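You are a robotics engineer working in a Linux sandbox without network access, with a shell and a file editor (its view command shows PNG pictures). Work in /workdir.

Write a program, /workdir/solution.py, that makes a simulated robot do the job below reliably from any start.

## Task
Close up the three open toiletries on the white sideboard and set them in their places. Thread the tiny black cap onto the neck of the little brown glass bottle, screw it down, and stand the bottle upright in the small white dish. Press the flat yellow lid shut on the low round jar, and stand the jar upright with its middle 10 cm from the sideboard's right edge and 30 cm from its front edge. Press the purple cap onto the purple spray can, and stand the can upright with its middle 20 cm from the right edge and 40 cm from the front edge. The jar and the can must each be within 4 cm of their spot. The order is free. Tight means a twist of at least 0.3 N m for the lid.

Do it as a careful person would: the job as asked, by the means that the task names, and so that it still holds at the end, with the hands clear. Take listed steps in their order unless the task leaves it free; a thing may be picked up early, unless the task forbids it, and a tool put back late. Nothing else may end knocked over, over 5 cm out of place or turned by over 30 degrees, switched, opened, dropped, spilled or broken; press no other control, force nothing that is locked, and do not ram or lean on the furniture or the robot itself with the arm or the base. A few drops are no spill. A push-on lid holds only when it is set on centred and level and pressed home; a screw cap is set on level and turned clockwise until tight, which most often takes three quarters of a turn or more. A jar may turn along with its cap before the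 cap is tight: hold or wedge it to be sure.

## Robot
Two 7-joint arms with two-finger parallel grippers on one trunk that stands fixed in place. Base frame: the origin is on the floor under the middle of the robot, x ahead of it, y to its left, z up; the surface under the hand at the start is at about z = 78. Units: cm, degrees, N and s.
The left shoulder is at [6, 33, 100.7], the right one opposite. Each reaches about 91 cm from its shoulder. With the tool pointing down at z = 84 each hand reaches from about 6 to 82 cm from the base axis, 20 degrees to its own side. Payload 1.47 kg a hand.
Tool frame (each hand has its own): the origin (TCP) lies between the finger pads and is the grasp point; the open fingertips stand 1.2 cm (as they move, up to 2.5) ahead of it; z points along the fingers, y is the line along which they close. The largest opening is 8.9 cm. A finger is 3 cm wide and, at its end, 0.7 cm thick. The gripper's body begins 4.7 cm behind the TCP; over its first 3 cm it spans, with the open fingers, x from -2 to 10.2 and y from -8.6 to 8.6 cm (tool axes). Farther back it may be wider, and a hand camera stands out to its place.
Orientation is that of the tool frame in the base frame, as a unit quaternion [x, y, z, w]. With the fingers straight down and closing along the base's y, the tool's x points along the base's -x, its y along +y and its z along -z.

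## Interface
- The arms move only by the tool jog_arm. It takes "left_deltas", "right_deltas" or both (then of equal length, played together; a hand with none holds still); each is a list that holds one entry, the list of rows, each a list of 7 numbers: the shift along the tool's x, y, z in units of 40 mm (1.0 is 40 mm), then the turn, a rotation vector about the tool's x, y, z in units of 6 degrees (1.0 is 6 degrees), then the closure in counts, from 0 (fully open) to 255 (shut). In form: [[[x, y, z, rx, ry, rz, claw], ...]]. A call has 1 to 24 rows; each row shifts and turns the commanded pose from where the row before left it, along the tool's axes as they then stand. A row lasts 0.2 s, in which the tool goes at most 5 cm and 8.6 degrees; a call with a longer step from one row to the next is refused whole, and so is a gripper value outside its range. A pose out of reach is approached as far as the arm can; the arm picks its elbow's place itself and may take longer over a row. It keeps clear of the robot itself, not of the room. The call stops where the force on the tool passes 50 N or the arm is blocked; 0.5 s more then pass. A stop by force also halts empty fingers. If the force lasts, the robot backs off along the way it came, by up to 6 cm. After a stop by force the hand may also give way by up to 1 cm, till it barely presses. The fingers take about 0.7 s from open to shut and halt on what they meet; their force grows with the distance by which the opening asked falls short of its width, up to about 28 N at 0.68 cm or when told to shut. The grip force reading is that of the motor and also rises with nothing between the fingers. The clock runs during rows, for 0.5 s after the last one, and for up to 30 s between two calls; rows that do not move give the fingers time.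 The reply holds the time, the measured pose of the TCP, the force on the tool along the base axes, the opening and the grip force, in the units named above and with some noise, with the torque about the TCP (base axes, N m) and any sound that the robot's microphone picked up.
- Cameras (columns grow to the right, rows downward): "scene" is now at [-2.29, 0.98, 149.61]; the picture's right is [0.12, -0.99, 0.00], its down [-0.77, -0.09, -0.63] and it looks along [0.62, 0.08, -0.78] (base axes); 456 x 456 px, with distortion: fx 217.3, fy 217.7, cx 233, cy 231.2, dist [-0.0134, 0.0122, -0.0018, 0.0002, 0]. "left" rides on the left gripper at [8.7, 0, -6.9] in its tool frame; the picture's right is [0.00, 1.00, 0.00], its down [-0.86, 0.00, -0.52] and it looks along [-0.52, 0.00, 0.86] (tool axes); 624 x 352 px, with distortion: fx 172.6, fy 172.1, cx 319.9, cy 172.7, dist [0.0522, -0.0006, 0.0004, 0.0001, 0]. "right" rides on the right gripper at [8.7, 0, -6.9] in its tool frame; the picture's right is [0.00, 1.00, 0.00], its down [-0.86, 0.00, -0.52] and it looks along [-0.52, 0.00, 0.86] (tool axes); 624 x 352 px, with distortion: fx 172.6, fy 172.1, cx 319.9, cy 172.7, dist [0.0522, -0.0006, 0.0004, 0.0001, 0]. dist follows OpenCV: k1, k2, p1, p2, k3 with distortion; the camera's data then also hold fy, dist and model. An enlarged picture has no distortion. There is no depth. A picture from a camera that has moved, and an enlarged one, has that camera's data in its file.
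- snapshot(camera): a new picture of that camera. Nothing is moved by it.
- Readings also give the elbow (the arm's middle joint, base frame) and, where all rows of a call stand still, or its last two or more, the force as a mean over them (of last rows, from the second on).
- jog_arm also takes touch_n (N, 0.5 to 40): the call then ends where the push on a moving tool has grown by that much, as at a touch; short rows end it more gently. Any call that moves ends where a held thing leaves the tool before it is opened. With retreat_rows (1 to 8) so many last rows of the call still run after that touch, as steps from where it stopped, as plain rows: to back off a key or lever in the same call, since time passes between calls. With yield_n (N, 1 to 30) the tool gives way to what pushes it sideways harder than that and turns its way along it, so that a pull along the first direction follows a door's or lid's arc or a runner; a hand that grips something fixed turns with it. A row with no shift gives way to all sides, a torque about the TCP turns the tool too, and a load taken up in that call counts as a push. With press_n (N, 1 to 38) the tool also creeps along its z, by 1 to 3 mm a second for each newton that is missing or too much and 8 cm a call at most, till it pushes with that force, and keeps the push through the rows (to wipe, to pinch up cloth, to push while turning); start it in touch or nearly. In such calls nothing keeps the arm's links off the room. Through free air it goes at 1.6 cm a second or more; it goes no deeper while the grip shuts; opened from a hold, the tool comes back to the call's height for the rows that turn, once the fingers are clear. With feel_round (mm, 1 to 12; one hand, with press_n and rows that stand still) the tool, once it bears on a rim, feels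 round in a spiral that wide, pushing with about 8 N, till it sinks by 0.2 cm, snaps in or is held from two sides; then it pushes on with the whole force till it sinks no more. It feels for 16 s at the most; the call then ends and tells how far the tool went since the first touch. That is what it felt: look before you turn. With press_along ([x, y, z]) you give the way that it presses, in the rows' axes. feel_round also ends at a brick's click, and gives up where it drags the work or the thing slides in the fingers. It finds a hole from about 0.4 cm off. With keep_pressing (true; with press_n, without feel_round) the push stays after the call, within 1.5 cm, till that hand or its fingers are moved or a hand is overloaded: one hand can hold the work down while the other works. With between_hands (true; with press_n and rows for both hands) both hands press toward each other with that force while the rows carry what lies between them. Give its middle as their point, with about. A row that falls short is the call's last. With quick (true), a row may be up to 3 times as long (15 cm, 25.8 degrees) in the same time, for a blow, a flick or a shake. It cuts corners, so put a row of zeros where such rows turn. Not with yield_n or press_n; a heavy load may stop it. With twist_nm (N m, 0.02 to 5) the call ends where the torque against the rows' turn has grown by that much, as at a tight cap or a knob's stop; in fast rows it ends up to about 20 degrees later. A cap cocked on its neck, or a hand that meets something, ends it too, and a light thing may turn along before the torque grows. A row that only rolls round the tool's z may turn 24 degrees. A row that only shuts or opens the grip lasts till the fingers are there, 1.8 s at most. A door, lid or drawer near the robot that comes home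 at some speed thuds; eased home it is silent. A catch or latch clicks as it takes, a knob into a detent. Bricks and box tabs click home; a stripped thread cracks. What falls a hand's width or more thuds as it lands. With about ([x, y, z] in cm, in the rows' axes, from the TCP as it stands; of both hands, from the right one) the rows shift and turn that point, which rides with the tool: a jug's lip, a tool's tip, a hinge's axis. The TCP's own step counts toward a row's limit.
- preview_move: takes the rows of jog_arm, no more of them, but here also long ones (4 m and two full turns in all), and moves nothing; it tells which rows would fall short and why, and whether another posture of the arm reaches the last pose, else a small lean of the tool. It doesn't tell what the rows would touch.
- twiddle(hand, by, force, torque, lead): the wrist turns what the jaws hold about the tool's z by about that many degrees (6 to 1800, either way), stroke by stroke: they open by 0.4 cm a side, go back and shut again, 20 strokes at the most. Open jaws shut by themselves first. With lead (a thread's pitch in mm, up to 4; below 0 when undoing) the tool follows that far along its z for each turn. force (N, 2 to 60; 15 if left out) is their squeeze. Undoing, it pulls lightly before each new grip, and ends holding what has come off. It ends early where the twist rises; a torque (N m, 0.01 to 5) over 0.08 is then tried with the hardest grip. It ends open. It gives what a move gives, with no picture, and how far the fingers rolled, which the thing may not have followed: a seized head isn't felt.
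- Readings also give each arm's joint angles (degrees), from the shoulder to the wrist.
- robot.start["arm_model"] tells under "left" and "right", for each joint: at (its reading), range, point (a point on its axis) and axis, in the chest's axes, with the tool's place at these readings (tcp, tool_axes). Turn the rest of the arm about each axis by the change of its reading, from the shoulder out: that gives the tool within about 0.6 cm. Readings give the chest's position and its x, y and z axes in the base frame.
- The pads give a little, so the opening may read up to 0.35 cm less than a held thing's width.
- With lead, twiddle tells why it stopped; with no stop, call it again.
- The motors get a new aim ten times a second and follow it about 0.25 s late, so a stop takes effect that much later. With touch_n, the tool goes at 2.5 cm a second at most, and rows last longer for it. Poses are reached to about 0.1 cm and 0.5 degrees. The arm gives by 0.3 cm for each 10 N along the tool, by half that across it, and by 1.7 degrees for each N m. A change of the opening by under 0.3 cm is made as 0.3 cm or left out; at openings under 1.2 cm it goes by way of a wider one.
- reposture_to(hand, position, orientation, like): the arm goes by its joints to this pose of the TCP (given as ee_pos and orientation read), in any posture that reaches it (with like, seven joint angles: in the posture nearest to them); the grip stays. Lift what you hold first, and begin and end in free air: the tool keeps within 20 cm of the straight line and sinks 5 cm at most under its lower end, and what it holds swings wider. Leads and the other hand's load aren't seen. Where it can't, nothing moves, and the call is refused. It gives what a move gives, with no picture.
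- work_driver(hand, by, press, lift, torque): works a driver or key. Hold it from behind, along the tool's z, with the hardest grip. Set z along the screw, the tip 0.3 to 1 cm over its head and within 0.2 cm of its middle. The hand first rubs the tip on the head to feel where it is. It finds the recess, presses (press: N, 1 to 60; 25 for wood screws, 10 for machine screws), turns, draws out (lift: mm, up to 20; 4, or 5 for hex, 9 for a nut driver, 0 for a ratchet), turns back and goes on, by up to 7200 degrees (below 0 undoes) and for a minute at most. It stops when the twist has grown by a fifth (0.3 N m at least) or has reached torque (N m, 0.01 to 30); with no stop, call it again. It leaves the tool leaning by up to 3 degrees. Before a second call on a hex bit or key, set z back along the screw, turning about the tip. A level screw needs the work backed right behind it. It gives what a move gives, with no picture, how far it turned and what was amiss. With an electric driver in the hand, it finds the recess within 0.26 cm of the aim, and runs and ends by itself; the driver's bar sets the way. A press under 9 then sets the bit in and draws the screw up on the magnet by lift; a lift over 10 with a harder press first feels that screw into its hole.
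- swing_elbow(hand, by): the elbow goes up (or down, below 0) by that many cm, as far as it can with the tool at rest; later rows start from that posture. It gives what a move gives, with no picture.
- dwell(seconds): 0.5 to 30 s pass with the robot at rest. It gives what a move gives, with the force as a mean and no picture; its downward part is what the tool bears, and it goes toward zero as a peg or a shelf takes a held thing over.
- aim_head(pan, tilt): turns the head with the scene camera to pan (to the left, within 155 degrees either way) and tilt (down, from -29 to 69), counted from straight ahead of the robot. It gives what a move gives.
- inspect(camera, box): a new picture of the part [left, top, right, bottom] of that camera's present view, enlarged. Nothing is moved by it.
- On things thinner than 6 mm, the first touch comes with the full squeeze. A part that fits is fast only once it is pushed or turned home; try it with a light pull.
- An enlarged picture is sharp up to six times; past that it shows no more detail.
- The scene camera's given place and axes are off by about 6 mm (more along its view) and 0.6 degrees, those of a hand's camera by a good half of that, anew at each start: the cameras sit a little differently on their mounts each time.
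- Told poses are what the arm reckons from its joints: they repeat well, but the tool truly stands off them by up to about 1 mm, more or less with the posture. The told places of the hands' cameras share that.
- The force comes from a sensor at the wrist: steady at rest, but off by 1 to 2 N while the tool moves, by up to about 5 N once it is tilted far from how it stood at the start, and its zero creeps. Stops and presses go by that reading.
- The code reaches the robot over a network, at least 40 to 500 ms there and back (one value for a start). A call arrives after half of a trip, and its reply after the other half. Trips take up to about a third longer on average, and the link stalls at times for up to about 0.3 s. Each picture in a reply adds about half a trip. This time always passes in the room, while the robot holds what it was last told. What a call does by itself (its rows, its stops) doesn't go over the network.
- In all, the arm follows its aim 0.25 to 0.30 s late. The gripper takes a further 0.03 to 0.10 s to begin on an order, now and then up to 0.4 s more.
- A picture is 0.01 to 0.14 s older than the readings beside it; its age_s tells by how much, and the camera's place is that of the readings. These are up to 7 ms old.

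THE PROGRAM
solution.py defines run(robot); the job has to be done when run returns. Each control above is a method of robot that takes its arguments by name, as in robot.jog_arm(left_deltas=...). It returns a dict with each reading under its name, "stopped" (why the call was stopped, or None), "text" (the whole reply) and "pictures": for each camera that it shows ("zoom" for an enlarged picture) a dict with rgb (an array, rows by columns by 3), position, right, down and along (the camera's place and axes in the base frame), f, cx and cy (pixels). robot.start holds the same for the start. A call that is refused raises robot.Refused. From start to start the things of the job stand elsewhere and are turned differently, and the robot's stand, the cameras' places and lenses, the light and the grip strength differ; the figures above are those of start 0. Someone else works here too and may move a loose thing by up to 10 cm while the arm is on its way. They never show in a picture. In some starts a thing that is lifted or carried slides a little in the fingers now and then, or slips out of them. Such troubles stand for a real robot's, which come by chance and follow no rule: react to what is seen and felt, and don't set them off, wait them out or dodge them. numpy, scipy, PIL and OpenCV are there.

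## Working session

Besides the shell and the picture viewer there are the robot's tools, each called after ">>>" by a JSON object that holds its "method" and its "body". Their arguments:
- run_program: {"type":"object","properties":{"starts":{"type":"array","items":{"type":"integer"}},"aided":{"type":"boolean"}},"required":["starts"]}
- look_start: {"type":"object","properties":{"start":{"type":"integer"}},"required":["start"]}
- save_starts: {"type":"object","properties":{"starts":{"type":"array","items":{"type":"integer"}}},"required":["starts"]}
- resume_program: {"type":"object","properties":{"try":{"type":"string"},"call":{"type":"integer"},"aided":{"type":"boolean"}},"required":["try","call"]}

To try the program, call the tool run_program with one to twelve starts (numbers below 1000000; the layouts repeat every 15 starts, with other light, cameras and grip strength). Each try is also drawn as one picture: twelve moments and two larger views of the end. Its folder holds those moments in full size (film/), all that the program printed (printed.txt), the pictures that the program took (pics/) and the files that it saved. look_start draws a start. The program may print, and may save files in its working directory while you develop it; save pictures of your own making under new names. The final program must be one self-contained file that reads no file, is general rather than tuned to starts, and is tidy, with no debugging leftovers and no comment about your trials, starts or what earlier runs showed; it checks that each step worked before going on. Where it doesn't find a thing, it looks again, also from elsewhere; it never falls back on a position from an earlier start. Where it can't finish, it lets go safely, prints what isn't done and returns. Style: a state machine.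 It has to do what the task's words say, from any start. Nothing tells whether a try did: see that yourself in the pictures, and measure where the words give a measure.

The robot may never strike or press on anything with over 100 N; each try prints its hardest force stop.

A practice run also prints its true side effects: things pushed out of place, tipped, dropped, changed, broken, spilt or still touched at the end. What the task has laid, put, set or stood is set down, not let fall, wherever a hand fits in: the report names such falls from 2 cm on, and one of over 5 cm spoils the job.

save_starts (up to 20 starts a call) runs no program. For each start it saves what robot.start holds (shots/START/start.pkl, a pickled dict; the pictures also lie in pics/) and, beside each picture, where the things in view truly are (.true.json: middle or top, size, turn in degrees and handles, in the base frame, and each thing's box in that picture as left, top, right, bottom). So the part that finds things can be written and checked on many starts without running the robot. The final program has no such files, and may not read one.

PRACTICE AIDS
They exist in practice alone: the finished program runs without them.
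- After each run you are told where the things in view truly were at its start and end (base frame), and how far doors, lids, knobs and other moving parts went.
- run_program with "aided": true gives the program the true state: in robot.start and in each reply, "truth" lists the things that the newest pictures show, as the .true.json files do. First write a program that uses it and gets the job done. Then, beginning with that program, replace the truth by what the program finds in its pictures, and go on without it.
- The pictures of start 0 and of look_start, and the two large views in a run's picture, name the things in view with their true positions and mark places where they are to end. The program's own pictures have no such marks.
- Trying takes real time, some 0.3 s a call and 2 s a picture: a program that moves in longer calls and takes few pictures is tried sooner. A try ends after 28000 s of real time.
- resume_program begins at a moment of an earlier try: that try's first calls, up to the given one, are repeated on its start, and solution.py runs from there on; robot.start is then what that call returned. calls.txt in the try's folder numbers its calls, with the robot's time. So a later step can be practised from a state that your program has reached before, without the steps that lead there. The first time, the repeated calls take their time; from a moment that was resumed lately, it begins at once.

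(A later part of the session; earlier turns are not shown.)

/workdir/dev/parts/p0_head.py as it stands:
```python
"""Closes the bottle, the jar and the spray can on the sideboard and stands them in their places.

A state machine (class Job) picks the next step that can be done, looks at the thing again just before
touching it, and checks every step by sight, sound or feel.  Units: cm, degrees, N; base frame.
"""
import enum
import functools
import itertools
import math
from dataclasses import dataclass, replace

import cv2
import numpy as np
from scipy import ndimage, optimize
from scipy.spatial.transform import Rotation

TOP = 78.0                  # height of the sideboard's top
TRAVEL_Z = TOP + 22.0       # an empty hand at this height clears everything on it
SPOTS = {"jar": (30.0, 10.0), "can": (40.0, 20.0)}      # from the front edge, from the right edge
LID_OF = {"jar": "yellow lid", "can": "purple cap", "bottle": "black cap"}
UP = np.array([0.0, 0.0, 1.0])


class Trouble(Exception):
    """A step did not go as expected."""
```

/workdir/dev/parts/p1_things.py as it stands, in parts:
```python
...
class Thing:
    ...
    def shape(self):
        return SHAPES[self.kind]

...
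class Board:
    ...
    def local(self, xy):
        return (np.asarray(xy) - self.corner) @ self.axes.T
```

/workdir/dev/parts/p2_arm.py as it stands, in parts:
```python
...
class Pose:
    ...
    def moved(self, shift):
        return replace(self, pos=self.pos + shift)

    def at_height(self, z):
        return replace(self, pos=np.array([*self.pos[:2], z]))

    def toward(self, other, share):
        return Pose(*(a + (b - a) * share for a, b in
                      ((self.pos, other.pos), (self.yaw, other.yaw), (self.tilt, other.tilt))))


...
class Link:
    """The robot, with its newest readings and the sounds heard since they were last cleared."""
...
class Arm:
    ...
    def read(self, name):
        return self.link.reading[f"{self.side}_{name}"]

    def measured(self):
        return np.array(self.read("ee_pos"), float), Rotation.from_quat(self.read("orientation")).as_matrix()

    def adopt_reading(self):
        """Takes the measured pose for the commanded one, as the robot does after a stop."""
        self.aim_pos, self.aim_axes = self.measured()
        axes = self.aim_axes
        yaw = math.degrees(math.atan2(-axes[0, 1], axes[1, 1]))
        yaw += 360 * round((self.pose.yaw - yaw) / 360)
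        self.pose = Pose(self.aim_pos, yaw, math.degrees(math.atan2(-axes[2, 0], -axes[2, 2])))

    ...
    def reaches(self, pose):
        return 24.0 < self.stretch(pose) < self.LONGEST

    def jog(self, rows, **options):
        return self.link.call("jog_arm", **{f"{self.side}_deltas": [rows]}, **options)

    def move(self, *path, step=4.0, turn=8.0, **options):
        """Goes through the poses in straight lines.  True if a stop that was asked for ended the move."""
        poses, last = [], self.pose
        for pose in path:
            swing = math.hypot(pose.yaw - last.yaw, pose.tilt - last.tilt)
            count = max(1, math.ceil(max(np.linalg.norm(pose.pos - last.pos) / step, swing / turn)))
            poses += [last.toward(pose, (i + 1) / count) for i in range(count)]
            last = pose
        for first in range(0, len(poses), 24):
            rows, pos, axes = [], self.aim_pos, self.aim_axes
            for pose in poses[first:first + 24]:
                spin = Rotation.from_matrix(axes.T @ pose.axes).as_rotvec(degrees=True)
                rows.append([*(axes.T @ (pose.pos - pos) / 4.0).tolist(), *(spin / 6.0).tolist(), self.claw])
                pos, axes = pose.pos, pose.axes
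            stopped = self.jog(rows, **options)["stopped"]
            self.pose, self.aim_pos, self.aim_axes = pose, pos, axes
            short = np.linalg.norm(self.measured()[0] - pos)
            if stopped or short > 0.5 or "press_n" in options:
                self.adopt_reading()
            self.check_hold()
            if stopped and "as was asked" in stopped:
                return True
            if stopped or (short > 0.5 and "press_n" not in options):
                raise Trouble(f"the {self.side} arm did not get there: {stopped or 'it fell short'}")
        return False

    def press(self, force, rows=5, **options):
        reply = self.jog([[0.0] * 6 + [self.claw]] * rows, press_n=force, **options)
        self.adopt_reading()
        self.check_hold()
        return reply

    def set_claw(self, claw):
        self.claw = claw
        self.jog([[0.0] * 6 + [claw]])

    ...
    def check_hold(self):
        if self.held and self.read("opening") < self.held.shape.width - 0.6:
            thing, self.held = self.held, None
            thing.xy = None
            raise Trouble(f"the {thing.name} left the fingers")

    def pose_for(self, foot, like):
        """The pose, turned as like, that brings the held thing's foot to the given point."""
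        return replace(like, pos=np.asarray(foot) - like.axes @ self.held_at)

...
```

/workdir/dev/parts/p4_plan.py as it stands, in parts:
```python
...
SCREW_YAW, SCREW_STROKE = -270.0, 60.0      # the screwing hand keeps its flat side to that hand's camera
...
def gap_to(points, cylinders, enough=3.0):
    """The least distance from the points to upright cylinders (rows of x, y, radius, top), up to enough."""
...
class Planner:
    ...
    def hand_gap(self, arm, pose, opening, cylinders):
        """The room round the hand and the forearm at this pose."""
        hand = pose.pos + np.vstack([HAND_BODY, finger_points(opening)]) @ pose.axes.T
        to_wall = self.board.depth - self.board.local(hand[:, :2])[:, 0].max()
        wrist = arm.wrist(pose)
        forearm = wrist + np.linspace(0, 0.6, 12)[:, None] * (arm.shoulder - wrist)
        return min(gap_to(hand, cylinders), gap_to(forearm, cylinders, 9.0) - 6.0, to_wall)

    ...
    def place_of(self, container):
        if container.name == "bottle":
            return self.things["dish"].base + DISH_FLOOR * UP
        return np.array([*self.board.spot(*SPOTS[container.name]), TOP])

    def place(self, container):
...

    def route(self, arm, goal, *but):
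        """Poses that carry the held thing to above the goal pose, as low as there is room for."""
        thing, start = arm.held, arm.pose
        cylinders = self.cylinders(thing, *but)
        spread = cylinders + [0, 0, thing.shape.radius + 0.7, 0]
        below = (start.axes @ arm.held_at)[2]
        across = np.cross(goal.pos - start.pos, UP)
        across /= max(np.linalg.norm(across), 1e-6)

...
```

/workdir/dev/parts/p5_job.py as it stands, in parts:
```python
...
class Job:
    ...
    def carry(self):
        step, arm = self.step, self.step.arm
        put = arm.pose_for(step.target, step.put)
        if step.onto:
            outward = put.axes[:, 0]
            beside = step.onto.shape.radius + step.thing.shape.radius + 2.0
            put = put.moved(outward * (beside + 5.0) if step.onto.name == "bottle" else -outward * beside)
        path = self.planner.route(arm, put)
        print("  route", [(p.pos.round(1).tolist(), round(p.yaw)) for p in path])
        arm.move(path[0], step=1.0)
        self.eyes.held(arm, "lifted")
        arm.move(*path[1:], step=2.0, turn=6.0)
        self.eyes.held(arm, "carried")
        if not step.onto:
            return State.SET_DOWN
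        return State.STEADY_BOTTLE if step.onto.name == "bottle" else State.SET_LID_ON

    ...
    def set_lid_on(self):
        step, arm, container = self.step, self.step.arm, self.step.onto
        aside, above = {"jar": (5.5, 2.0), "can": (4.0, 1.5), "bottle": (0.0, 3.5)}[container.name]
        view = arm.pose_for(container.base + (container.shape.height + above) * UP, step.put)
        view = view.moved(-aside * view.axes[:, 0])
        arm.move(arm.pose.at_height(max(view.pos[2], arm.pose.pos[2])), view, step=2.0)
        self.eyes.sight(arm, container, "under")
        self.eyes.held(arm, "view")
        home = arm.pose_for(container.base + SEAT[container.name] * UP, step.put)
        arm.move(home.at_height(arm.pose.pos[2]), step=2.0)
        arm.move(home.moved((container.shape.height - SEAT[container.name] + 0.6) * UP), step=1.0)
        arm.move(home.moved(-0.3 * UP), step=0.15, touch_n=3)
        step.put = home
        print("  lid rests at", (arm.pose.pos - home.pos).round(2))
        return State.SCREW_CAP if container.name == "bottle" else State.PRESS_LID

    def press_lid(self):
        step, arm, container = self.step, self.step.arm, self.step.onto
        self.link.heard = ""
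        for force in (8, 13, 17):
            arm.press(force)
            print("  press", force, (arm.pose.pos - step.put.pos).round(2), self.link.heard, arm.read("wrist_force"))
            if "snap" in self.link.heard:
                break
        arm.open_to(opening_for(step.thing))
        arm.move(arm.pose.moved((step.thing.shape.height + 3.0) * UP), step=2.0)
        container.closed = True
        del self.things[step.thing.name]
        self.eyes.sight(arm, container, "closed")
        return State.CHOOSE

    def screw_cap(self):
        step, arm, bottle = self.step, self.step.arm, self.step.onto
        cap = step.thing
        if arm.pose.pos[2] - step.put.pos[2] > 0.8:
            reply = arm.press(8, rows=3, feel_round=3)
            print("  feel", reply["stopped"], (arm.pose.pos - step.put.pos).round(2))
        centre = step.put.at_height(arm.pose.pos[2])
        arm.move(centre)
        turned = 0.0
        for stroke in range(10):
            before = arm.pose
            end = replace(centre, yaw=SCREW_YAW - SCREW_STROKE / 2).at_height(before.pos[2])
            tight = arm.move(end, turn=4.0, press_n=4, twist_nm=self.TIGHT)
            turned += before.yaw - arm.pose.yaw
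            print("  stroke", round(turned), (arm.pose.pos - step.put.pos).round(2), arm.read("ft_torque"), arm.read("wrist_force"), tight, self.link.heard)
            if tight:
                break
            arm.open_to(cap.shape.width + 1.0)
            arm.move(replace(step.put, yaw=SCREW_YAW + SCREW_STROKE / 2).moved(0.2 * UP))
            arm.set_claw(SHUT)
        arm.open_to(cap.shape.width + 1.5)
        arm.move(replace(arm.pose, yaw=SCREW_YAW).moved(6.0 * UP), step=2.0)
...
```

>>> {"method": "run_program", "body": {"starts": [0,1,2,3], "aided": true}}

```text
start 0: the program ran to its end; ended at 112 s after 59 calls; force stops 0; side effects: none; picture: runs/011_start0/film.png
truly, at the start (base frame, cm): oil dropper bottle middle [59.1, 6.8, 82.0], turned 58.0 degrees; trinket dish middle [89.4, 16.0, 79.2], turned -151.0 degrees; body butter jar middle [59.4, -11.3, 80.5], turned 25.0 degrees; white sideboard top top [68.0, 45.0, 78.0], turned -90.0 degrees; hair spray can middle [46.3, 27.9, 85.7], turned 94.0 degrees; lid middle [46.0, -10.0, 78.5], turned -90.0 degrees; lid middle [47.0, 5.0, 78.9], turned -90.0 degrees; lid middle [46.0, 20.0, 80.1], turned -90.0 degrees
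truly, at the end (base frame, cm): oil dropper bottle middle [59.1, 6.8, 82.0], turned 58.0 degrees; trinket dish middle [89.4, 16.0, 79.2], turned -151.0 degrees; body butter jar middle [59.5, -11.2, 80.5], turned 25.0 degrees; white sideboard top top [68.0, 45.0, 78.0], turned -90.0 degrees; hair spray can middle [46.3, 27.9, 85.7], turned 94.0 degrees; lid middle [59.5, -11.2, 82.8], turned -98.0 degrees; lid middle [47.0, 5.0, 78.9], turned -90.0 degrees; lid middle [46.0, 20.0, 80.1], turned -90.0 degrees
truly, parts that move: sideboard right door turns from 0 (shut) to 88 (open) degrees: 0 at the start, 0 to 0 on the way, 0 at the end
STEP yellow lid right take [ 46. -10.  80.] -150 0.0 put [ 59.4 -11.3  84.3] -158 t=83.8
  route [([46.0, -10.0, 81.3], -150), ([48.6, -12.3, 81.3], -154), ([51.3, -14.6, 81.3], -158)]
  lid rests at [-0.01 -0.    0.55]
  press 8 [0.11 0.07 0.15]   [-0.9, -0.7, 7.5]
  press 13 [0.14 0.09 0.04]   snap [-0.9, -0.8, 10.3]
PRESS_LID: the right arm did not get there: it fell short

start 1: the program ran to its end; ended at 111 s after 45 calls; force stops 0; side effects: hair spray/cap is still touched; picture: runs/011_start1/film.png
truly, at the start (base frame, cm): oil dropper bottle middle [73.1, -14.4, 82.0], turned -65.0 degrees; trinket dish middle [77.6, 1.2, 79.2], turned -102.0 degrees; body butter jar middle [65.3, -13.2, 80.5], turned 26.0 degrees; white sideboard top top [73.0, 40.0, 78.0], turned -90.0 degrees; hair spray can middle [46.4, 23.3, 85.7], turned -162.0 degrees; lid middle [51.0, 15.0, 80.1], turned -90.0 degrees; lid middle [52.0, 0.0, 78.9], turned -90.0 degrees; lid middle [51.0, -15.0, 78.5], turned -90.0 degrees
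truly, at the end (base frame, cm): oil dropper bottle middle [73.1, -14.4, 82.0], turned -65.0 degrees; trinket dish middle [77.6, 1.2, 79.2], turned -102.0 degrees; body butter jar middle [65.3, -13.2, 80.5], turned 26.0 degrees; hair spray can middle [46.4, 23.3, 85.7], turned -162.0 degrees; lid middle [50.9, 15.0, 80.1], turned -90.0 degrees; lid middle [52.0, 0.0, 78.9], turned -90.0 degrees; lid middle [51.0, -15.0, 78.5], turned -90.0 degrees; sideboard top drawer middle [59.2, 40.2, 64.0], slid to 0.0 (shut 0.0, open 40.0); hairbrush middle [77.4, 29.0, 79.6], turned 1.0 degrees; hair clump middle [84.6, 29.2, 81.4]; hairbrush middle [76.3, 43.6, 79.6], turned 9.0 degrees; sideboard right door middle [40.2, -6.6, 45.9], turned to 0.0 degrees (shut 0.0, open 88.0)
truly, parts that move: sideboard right door turns from 0 (shut) to 88 (open) degrees: 0 at the start, 0 to 0 on the way, 0 at the end; sideboard top drawer slides from 0 (shut) to 400 (open) mm: 0 at the start, 0 to 0 on the way, 0 at the end
STEP purple cap left take [51.  15.  81.4] 128 0.0 put [46.4 23.3 93.7] 167 t=94.8
CARRY: there is no clear way for the purple cap

start 2: the program ran to its end; ended at 118 s after 60 calls; force stops 0; side effects: none; picture: runs/011_start2/film.png
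truly, at the start (base frame, cm): oil dropper bottle middle [47.6, 14.9, 82.0], turned 150.0 degrees; trinket dish middle [71.7, 17.1, 79.2], turned -165.0 degrees; body butter jar middle [54.8, -6.7, 80.5], turned -125.0 degrees; white sideboard top top [63.0, 45.0, 78.0], turned -90.0 degrees; hair spray can middle [56.4, 22.6, 85.7], turned 94.0 degrees; lid middle [41.0, 20.0, 80.1], turned -90.0 degrees; lid middle [42.0, 5.0, 78.9], turned -90.0 degrees; lid middle [41.0, -10.0, 78.5], turned -90.0 degrees; hairbrush middle [67.4, 34.0, 79.6], turned 1.0 degrees
truly, at the end (base frame, cm): oil dropper bottle middle [47.6, 14.9, 82.0], turned 150.0 degrees; trinket dish middle [71.7, 17.1, 79.2], turned -165.0 degrees; body butter jar middle [54.8, -6.7, 80.5], turned -125.0 degrees; white sideboard top top [63.0, 45.0, 78.0], turned -90.0 degrees; hair spray can middle [56.4, 22.6, 85.7], turned 94.0 degrees; lid middle [56.4, 22.6, 92.4], turned 138.0 degrees; hairbrush middle [67.4, 34.0, 79.6], turned 1.0 degrees; hair clump middle [74.6, 34.2, 81.4]; lid middle [42.0, 5.0, 78.9], turned -90.0 degrees; hairbrush middle [66.3, 48.6, 79.6], turned 9.0 degrees; hair clump middle [73.5, 49.8, 81.6]; tail comb middle [34.5, -57.0, 75.9], turned -82.0 degrees; lid middle [41.0, -10.0, 78.5], turned -90.0 degrees; sideboard top drawer middle [49.2, 45.2, 64.0], slid to 0.0 (shut 0.0, open 40.0)
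truly, parts that move: sideboard right door turns from 0 (shut) to 88 (open) degrees: 0 at the start, 0 to 0 on the way, 0 at the end; sideboard top drawer slides from 0 (shut) to 400 (open) mm: 0 at the start, 0 to 0 on the way, 0 at the end
STEP purple cap left take [41.  20.  81.4] 295 0.0 put [56.4 22.6 93.7] 168 t=78.7
  route [([41.0, 20.0, 91.0], 295), ([45.4, 22.0, 91.0], 231), ([49.7, 24.0, 91.0], 168)]
  lid rests at [0.01 0.05 0.07]
  press 8 [0.1  0.01 0.02]   [-1.8, 0.4, 8.1]
  press 13 [ 0.14 -0.   -0.05]   snap [-3.1, 0.1, 12.7]
PRESS_LID: the left arm did not get there: it fell short

start 3: the program ran to its end; ended at 123 s after 59 calls; force stops 0; side effects: none; picture: runs/011_start3/film.png
truly, at the start (base frame, cm): oil dropper bottle middle [61.0, 6.1, 82.0], turned -155.0 degrees; trinket dish middle [77.3, -4.3, 79.2], turned 4.0 degrees; body butter jar middle [62.5, -17.6, 80.5], turned -180.0 degrees; white sideboard top top [73.0, 40.0, 78.0], turned -90.0 degrees; hair spray can middle [52.3, 24.2, 85.7], turned 50.0 degrees; lid middle [51.0, 15.0, 80.1], turned -90.0 degrees; lid middle [51.0, -15.0, 78.5], turned -90.0 degrees; lid middle [52.0, 0.0, 78.9], turned -90.0 degrees
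truly, at the end (base frame, cm): oil dropper bottle middle [61.0, 6.1, 82.0], turned -155.0 degrees; trinket dish middle [77.3, -4.3, 79.2], turned 4.0 degrees; body butter jar middle [62.5, -17.6, 80.5], turned -180.0 degrees; white sideboard top top [73.0, 40.0, 78.0], turned -90.0 degrees; hair spray can middle [52.3, 24.2, 85.7], turned 50.0 degrees; lid middle [52.3, 24.2, 92.4], turned -34.0 degrees; lid middle [52.0, 0.0, 78.9], turned -90.0 degrees; hairbrush middle [77.4, 29.0, 79.6], turned 1.0 degrees; hair clump middle [84.6, 29.2, 81.4]; hairbrush middle [76.3, 43.6, 79.6], turned 9.0 degrees; sideboard top drawer middle [59.2, 40.2, 64.0], slid to 0.0 (shut 0.0, open 40.0); hair clump middle [83.5, 44.8, 81.6]; lid middle [51.0, -15.0, 78.5], turned -90.0 degrees
truly, parts that move: sideboard right door turns from 0 (shut) to 88 (open) degrees: 0 at the start, 0 to 0 on the way, 0 at the end; sideboard top drawer slides from 0 (shut) to 400 (open) mm: 0 at the start, 0 to 0 on the way, 0 at the end
STEP purple cap left take [51.  15.  81.4] 113 0.0 put [52.3 24.2 93.7] 169 t=84.0
  route [([51.0, 15.0, 91.0], 113), ([43.9, 18.0, 91.0], 141), ([45.7, 25.5, 91.0], 169)]
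  lid rests at [ 0.12 -0.01  0.06]
  press 8 [ 0.19 -0.02  0.05]   [-1.4, 0.9, 7.8]
  press 13 [ 0.26 -0.02 -0.03]   snap [-2.8, 1.4, 12.3]
PRESS_LID: the left arm did not get there: it fell short
```

```bash
cd /workdir && ls runs/011_start0 runs/011_start0/pics | head -60; tail -n 12 runs/011_start0/calls.txt | cut -c1-700; tail -n 8 runs/011_start2/calls.txt | cut -c1-700
```

```text
runs/011_start0:
001_scene.pkl
002_calleft_yellowlid.pkl
003_calleft_yellowlid.pkl
004_calleft_yellowlid.pkl
005_calleft_yellowlid.pkl
006_calleft_yellowlid.pkl
007_calleft_yellowlid.pkl
008_calright_yellowlid.pkl
009_calright_yellowlid.pkl
010_calright_yellowlid.pkl
011_calright_yellowlid.pkl
012_calright_yellowlid.pkl
013_calright_yellowlid.pkl
014_high_yellowlid.pkl
015_low_yellowlid.pkl
016_heldtaken_yellowlid.pkl
017_heldcarried_yellowlid.pkl
018_under_jar.pkl
019_heldview_yellowlid.pkl
calls.txt
film
film.png
pics
printed.txt
solution.py

runs/011_start0/pics:
000_left.json
000_left.png
000_right.json
000_right.png
000_scene.json
000_scene.png
008_scene.json
008_scene.png
009_zoom.json
009_zoom.png
013_zoom.json
013_zoom.png
016_zoom.json
016_zoom.png
018_zoom.json
018_zoom.png
021_zoom.json
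021_zoom.png
023_zoom.json
023_zoom.png
026_zoom.json
026_zoom.png
033_zoom.json
033_zoom.png
036_zoom.json
036_zoom.png
038_zoom.json
038_zoom.png
041_zoom.json
041_zoom.png
043_zoom.json
043_zoom.png
48 99.4 s jog_arm
49 99.6 s inspect
50 101.4 s jog_arm
51 101.5 s inspect
52 101.8 s inspect
53 103.2 s jog_arm
54 104.3 s jog_arm
55 106.2 s jog_arm
56 107.9 s jog_arm
57 109.6 s jog_arm
58 111.1 s jog_arm
59 112.2 s jog_arm
53 104.2 s jog_arm
54 105.0 s jog_arm
55 110.5 s jog_arm
56 111.7 s jog_arm
57 113.3 s jog_arm
58 114.9 s jog_arm
59 116.5 s jog_arm
60 118.0 s jog_arm
```

```bash
cd /workdir && cat > dev/parts/p6_debug.py <<'EOF'


_call = Link.call
_log = open("log.txt", "w")
_count = [0]
def _logged(self, control, **arguments):
    _count[0] += 1
    short = {k: (f"{len(v[0])} rows sum {np.round(np.sum(v[0], 0)[:6] * [4, 4, 4, 6, 6, 6], 2).tolist()} claw {v[0][-1][6]}" if k.endswith("deltas") else v) for k, v in arguments.items()}
    _log.write(f"#{_count[0]} {control} {short}\n"); _log.flush()
    reply = _call(self, control, **arguments)
    if control not in ("inspect", "snapshot"):
        side = "left" if "left_deltas" in arguments or arguments.get("hand") == "left" else "right"
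        keep = {k.replace(side + "_", ""): v for k, v in reply.items() if k in ("time_s", "stopped", "heard") or k in [side + "_" + n for n in ("ee_pos", "wrist_force", "ft_torque", "opening", "grip_force", "joint angles", "mean force")]}
        _log.write(f"    {keep}\n")
        extra = [l for l in reply["text"].split("\n") if not l.startswith(("left_", "right_", "time_s", "chest", "head", "truth"))]
        if extra: _log.write(f"    {' | '.join(extra)[:500]}\n")
        _log.flush()
    return reply
Link.call = _logged
EOF
cat > dev/build.sh <<'EOF'
#!/bin/bash
cd /workdir/dev/parts
case $1 in
 truth) cat p0_head.py p1_things.py p2_arm.py p3_truth.py p4_plan.py p5_job.py p6_debug.py > /workdir/solution.py;;
 debug) cat p0_head.py p1_things.py p2_arm.py p3_eyes.py p4_plan.py p5_job.py p6_debug.py p7_debug_eyes.py > /workdir/solution.py;;
 final) cat p0_head.py p1_things.py p2_arm.py p3_eyes.py p4_plan.py p5_job.py > /workdir/solution.py;;
esac
python -m py_compile /workdir/solution.py && wc -l /workdir/solution.py
EOF
chmod +x dev/build.sh && dev/build.sh truth
```

```text
828 /workdir/solution.py
```

>>> {"method": "run_program", "body": {"starts": [2], "aided": true}}

```text
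start 2: the program ran to its end; ended at 118 s after 60 calls; force stops 0; side effects: none; picture: runs/012_start2/film.png
truly, at the start (base frame, cm): oil dropper bottle middle [47.6, 14.9, 82.0], turned 150.0 degrees; trinket dish middle [71.7, 17.1, 79.2], turned -165.0 degrees; body butter jar middle [54.8, -6.7, 80.5], turned -125.0 degrees; white sideboard top top [63.0, 45.0, 78.0], turned -90.0 degrees; hair spray can middle [56.4, 22.6, 85.7], turned 94.0 degrees; lid middle [41.0, 20.0, 80.1], turned -90.0 degrees; lid middle [42.0, 5.0, 78.9], turned -90.0 degrees; lid middle [41.0, -10.0, 78.5], turned -90.0 degrees; hairbrush middle [67.4, 34.0, 79.6], turned 1.0 degrees
truly, at the end (base frame, cm): oil dropper bottle middle [47.6, 14.9, 82.0], turned 150.0 degrees; trinket dish middle [71.7, 17.1, 79.2], turned -165.0 degrees; body butter jar middle [54.8, -6.7, 80.5], turned -125.0 degrees; white sideboard top top [63.0, 45.0, 78.0], turned -90.0 degrees; hair spray can middle [56.4, 22.6, 85.7], turned 94.0 degrees; lid middle [56.4, 22.6, 92.4], turned 137.0 degrees; hairbrush middle [67.4, 34.0, 79.6], turned 1.0 degrees; hair clump middle [74.6, 34.2, 81.4]; lid middle [42.0, 5.0, 78.9], turned -90.0 degrees; hairbrush middle [66.3, 48.6, 79.6], turned 9.0 degrees; hair clump middle [73.5, 49.8, 81.6]; tail comb middle [34.5, -57.0, 75.9], turned -82.0 degrees; lid middle [41.0, -10.0, 78.5], turned -90.0 degrees; sideboard top drawer middle [49.2, 45.2, 64.0], slid to 0.0 (shut 0.0, open 40.0)
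truly, parts that move: sideboard right door turns from 0 (shut) to 88 (open) degrees: 0 at the start, 0 to 0 on the way, 0 at the end; sideboard top drawer slides from 0 (shut) to 400 (open) mm: 0 at the start, 0 to 0 on the way, 0 at the end
STEP purple cap left take [41.  20.  81.4] 295 0.0 put [56.4 22.6 93.7] 168 t=78.6
  route [([41.0, 20.0, 91.0], 295), ([45.4, 22.0, 91.0], 231), ([49.8, 24.0, 91.0], 168)]
  lid rests at [0.06 0.05 0.07]
  press 8 [0.13 0.   0.04]   [-1.5, 0.4, 8.1]
  press 13 [ 0.1  -0.01 -0.05]   snap [-2.4, 1.2, 12.4]
PRESS_LID: the left arm did not get there: it fell short
```

```bash
cd /workdir && tail -n 24 runs/012_start2/log.txt | cut -c1-600
```

```text
#53 jog_arm {'left_deltas': '3 rows sum [4.0, -0.0, 0.0, 0.0, 0.0, 0.0] claw 255'}
    {'stopped': None, 'time_s': 103.9, 'ee_pos': [56.4, 22.64, 98.44], 'wrist_force': [-0.4, 0.0, -0.3], 'ft_torque': [-0.01, -0.06, -0.01], 'opening': 4.53, 'grip_force': 25.8, 'joint angles': [-12.7, 9.0, 26.1, 104.1, -4.3, 68.1, 3.2]}
    left joints allow a turn about the tool's z of: [180.0, -170.0]
#54 jog_arm {'left_deltas': '1 rows sum [0.0, 0.0, 0.9, 0.0, 0.0, 0.0] claw 255'}
    {'stopped': None, 'time_s': 104.7, 'ee_pos': [56.45, 22.66, 97.55], 'wrist_force': [0.0, 0.1, 0.4], 'ft_torque': [-0.02, 0.01, 0.0], 'opening': 4.53, 'grip_force': 25.7, 'joint angles': [-12.7, 9.3, 26.0, 105.2, -4.5, 66.6, 3.4]}
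    left joints allow a turn about the tool's z of: [180.0, -170.0]
#55 jog_arm {'left_deltas': '24 rows sum [0.0, 0.0, 3.56, 0.0, 0.0, 0.0] claw 255', 'touch_n': 3}
    {'stopped': None, 'time_s': 110.1, 'ee_pos': [56.44, 22.65, 93.98], 'wrist_force': [0.1, -0.2, 0.1], 'ft_torque': [0.02, 0.03, 0.0], 'opening': 4.71, 'grip_force': 28.1, 'joint angles': [-12.3, 11.1, 25.6, 109.1, -5.5, 61.2, 4.1]}
    left joints allow a turn about the tool's z of: [210.0, -170.0]
#56 jog_arm {'left_deltas': '3 rows sum [0.0, 0.0, 0.44, 0.0, 0.0, 0.0] claw 255', 'touch_n': 3}
    {'stopped': "stopped in row 3 (left hand): the force on the tool changed by as much as was asked; the commanded pose now lies on the row's line, as far along as the tool got", 'time_s': 111.5, 'ee_pos': [56.47, 22.65, 93.84], 'wrist_force': [-0.1, -0.2, 0.5], 'ft_torque': [0.0, 0.01, 0.0], 'opening': 4.71, 'grip_force': 28.1, 'joint angles': [-16.0, 11.6, 29.6, 109.2, -6.6, 61.0, 4.8]}
    left joints allow a turn about the tool's z of: [210.0, -170.0] | stopped in row 3 (left hand): the force on the tool changed by as much as was asked; the commanded pose now lies on the row's line, as far along as the tool got
#57 jog_arm {'left_deltas': '5 rows sum [0.0, 0.0, 0.0, 0.0, 0.0, 0.0] claw 255', 'press_n': 8}
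    {'stopped': None, 'time_s': 113.1, 'ee_pos': [56.54, 22.6, 93.81], 'wrist_force': [-1.5, 0.4, 8.1], 'mean force': [-1.38, 0.33, 7.0], 'ft_torque': [0.01, 0.05, 0.01], 'opening': 4.71, 'grip_force': 27.9, 'joint angles': [-15.9, 11.6, 29.5, 109.2, -6.7, 60.7, 5.0]}
    left joints allow a turn about the tool's z of: [210.0, -170.0]
#58 jog_arm {'left_deltas': '5 rows sum [0.0, 0.0, 0.0, 0.0, 0.0, 0.0] claw 255', 'press_n': 13}
    {'stopped': None, 'time_s': 114.8, 'ee_pos': [56.51, 22.59, 93.72], 'wrist_force': [-2.4, 1.2, 12.4], 'mean force': [-2.59, 0.41, 11.42], 'ft_torque': [0.0, 0.14, -0.01], 'opening': 4.71, 'grip_force': 27.8, 'joint angles': [-15.9, 11.6, 29.5, 109.5, -6.7, 60.4, 4.9], 'heard': 'snap'}
    left joints allow a turn about the tool's z of: [210.0, -170.0] | heard: snap
#59 jog_arm {'left_deltas': '1 rows sum [0.0, 0.0, 0.0, 0.0, 0.0, 0.0] claw 51'}
    {'stopped': None, 'time_s': 116.2, 'ee_pos': [56.48, 22.61, 93.72], 'wrist_force': [0.0, 0.1, 0.1], 'mean force': [-0.14, 0.13, 0.26], 'ft_torque': [-0.03, 0.0, 0.0], 'opening': 7.11, 'grip_force': 0.0, 'joint angles': [-15.9, 11.4, 29.5, 109.7, -6.6, 60.3, 4.8]}
    left joints allow a turn about the tool's z of: [210.0, -170.0]
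#60 jog_arm {'left_deltas': '4 rows sum [0.03, -0.0, -7.3, -0.14, 0.0, -0.0] claw 51'}
    {'stopped': None, 'time_s': 117.6, 'ee_pos': [56.42, 22.64, 100.11], 'wrist_force': [0.0, 0.3, -0.4], 'ft_torque': [-0.04, 0.0, -0.01], 'opening': 7.11, 'grip_force': 0.0, 'joint angles': [-15.8, 8.7, 29.4, 102.0, -4.5, 70.6, 3.4]}
    left joints allow a turn about the tool's z of: [180.0, -170.0]
```

```bash
cd /workdir && python - <<'EOF'
import re
p='dev/parts/p4_plan.py'; s=open(p).read()
i=s.index('    def route(self')
s=s[:i]+'''    def route(self, arm, goal):
        """Poses that carry the held thing to the goal pose, as low as there is room for."""
        thing, start = arm.held, arm.pose
        cylinders = self.cylinders(thing)
        spread = cylinders + [0, 0, thing.shape.radius + 0.7, 0]
        below = (start.axes @ arm.held_at)[2]
        back = (start.pos - goal.pos) * [1, 1, 0]
        distance = max(np.linalg.norm(back), 1e-6)
        across = np.cross(back, UP) / distance
        margin = min(4.0, *(self.board.local((p.pos + p.axes @ arm.held_at)[:2]).min() - 0.5 for p in (start, goal)))

        def clear(a, b):
            count = 2 + int(max(np.linalg.norm(b.pos - a.pos) / 2, abs(b.yaw - a.yaw) / 10))
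            for share in np.linspace(0, 1, count):
                pose = a.toward(b, share)
                foot = pose.pos + pose.axes @ arm.held_at
                if (self.board.local(foot[:2]).min() < margin or not arm.reaches(pose)
                        or gap_to(foot[None], spread) < 0.3
                        or self.hand_gap(arm, pose, thing.shape.width, cylinders) < self.LEAST_GAP):
                    return False
            return True

        for height in (1.4, 3.6, 6.5, 9.5, 18.0):
            z = max(TOP + height - below, start.pos[2] + 1.2)
            lifted, over = start.at_height(z), goal.at_height(max(z, goal.pos[2]))
            for short in (0.0, 3.0, 6.0, 9.0, 12.0):
                near = goal.at_height(z).moved(back * min(short / distance, 1.0))
                risen = near.at_height(over.pos[2])
                if not (clear(near, risen) and clear(risen, over)):
                    continue
                for aside in (0, 5, -5, 10, -10, 16, -16):
                    middle = lifted.toward(near, 0.5).moved(across * aside)
                    for via in (middle, replace(middle, yaw=lifted.yaw), replace(middle, yaw=near.yaw)):
                        if clear(lifted, via) and clear(via, near):
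                            return [lifted, via, near, risen, over, goal]
        raise Trouble(f"there is no clear way for the {thing.name}")
'''
open(p,'w').write(s)

p='dev/parts/p2_arm.py'; s=open(p).read()
a=s.index('    def move(self'); b=s.index('    def set_claw')
s=s[:a]+'''    def move(self, *path, step=4.0, turn=8.0, **options):
        """Goes through the poses in straight lines.  True if a stop that was asked for ended the move."""
        poses, last = [], self.pose
        for pose in path:
            swing = math.hypot(pose.yaw - last.yaw, pose.tilt - last.tilt)
            count = math.ceil(max(np.linalg.norm(pose.pos - last.pos) / step, swing / turn) - 1e-3)
            poses += [last.toward(pose, (i + 1) / count) for i in range(count)]
            last = pose
        for first in range(0, len(poses), 24):
            rows, pos, axes = [], self.aim_pos, self.aim_axes
            for pose in poses[first:first + 24]:
                spin = Rotation.from_matrix(axes.T @ pose.axes).as_rotvec(degrees=True)
                rows.append([*(axes.T @ (pose.pos - pos) / 4.0).tolist(), *(spin / 6.0).tolist(), self.claw])
                pos, axes = pose.pos, pose.axes
            stopped = self.jog(rows, **options)["stopped"]
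            self.pose, self.aim_pos, self.aim_axes = pose, pos, axes
            astray = np.linalg.norm(self.measured()[0] - pos) > 1.0
            if stopped or astray:
                self.adopt_reading()
            self.check_hold()
            if stopped and "as was asked" in stopped:
                return True
            if stopped or astray:
                raise Trouble(f"the {self.side} arm did not get there: {stopped or 'it fell short'}")
        return False

    def feel_round(self):
        self.jog([[0.0] * 6 + [self.claw]] * 3, press_n=8, feel_round=3)
        self.adopt_reading()
        self.check_hold()

'''+s[b:]
open(p,'w').write(s)

p='dev/parts/p5_job.py'; s=open(p).read()
s=s.replace('''        put = arm.pose_for(step.target, step.put)
        if step.onto:
            outward = put.axes[:, 0]
            beside = step.onto.shape.radius + step.thing.shape.radius + 2.0
            put = put.moved(outward * (beside + 5.0) if step.onto.name == "bottle" else -outward * beside)
        path = self.planner.route(arm, put)
''','''        if step.onto:
            aside, above = {"jar": (-5.5, 2.0), "can": (-4.0, 1.5), "bottle": (10.0, -4.0)}[step.onto.name]
            put = arm.pose_for(step.onto.base + (step.onto.shape.height + above) * UP, step.put)
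            put = put.moved(aside * put.axes[:, 0])
        else:
            put = arm.pose_for(step.target + (1.4 if step.target[2] == TOP else 2.0) * UP, step.put)
        path = self.planner.route(arm, put)
''')
s=s.replace('''        aside, above = {"jar": (5.5, 2.0), "can": (4.0, 1.5), "bottle": (0.0, 3.5)}[container.name]
        view = arm.pose_for(container.base + (container.shape.height + above) * UP, step.put)
        view = view.moved(-aside * view.axes[:, 0])
        arm.move(arm.pose.at_height(max(view.pos[2], arm.pose.pos[2])), view, step=2.0)
''','''        if container.name == "bottle":
            view = arm.pose_for(container.base + (container.shape.height + 3.5) * UP, step.put)
            arm.move(arm.pose.at_height(view.pos[2]), view, step=2.0)
''')
s=s.replace('''        for force in (8, 13, 17):
            arm.press(force)
''','''        for force in (15, 19):
            arm.move(arm.pose.moved(-1.4 * UP), step=0.06, touch_n=force)
''')
s=s.replace('''            reply = arm.press(8, rows=3, feel_round=3)
            print("  feel", reply["stopped"], (arm.pose.pos - step.put.pos).round(2))
''','''            arm.feel_round()
            print("  feel", self.link.reading["stopped"], (arm.pose.pos - step.put.pos).round(2))
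''')
s=s.replace('''            end = replace(centre, yaw=SCREW_YAW - SCREW_STROKE / 2).at_height(before.pos[2])
            tight = arm.move(end, turn=4.0, press_n=4, twist_nm=self.TIGHT)
''','''            arm.move(before.moved(-0.1 * UP))
            end = replace(centre, yaw=SCREW_YAW - SCREW_STROKE / 2).at_height(before.pos[2] - 0.16)
            tight = arm.move(end, turn=4.0, twist_nm=self.TIGHT)
''')
open(p,'w').write(s)
EOF
dev/build.sh truth
```

```text
833 /workdir/solution.py
```

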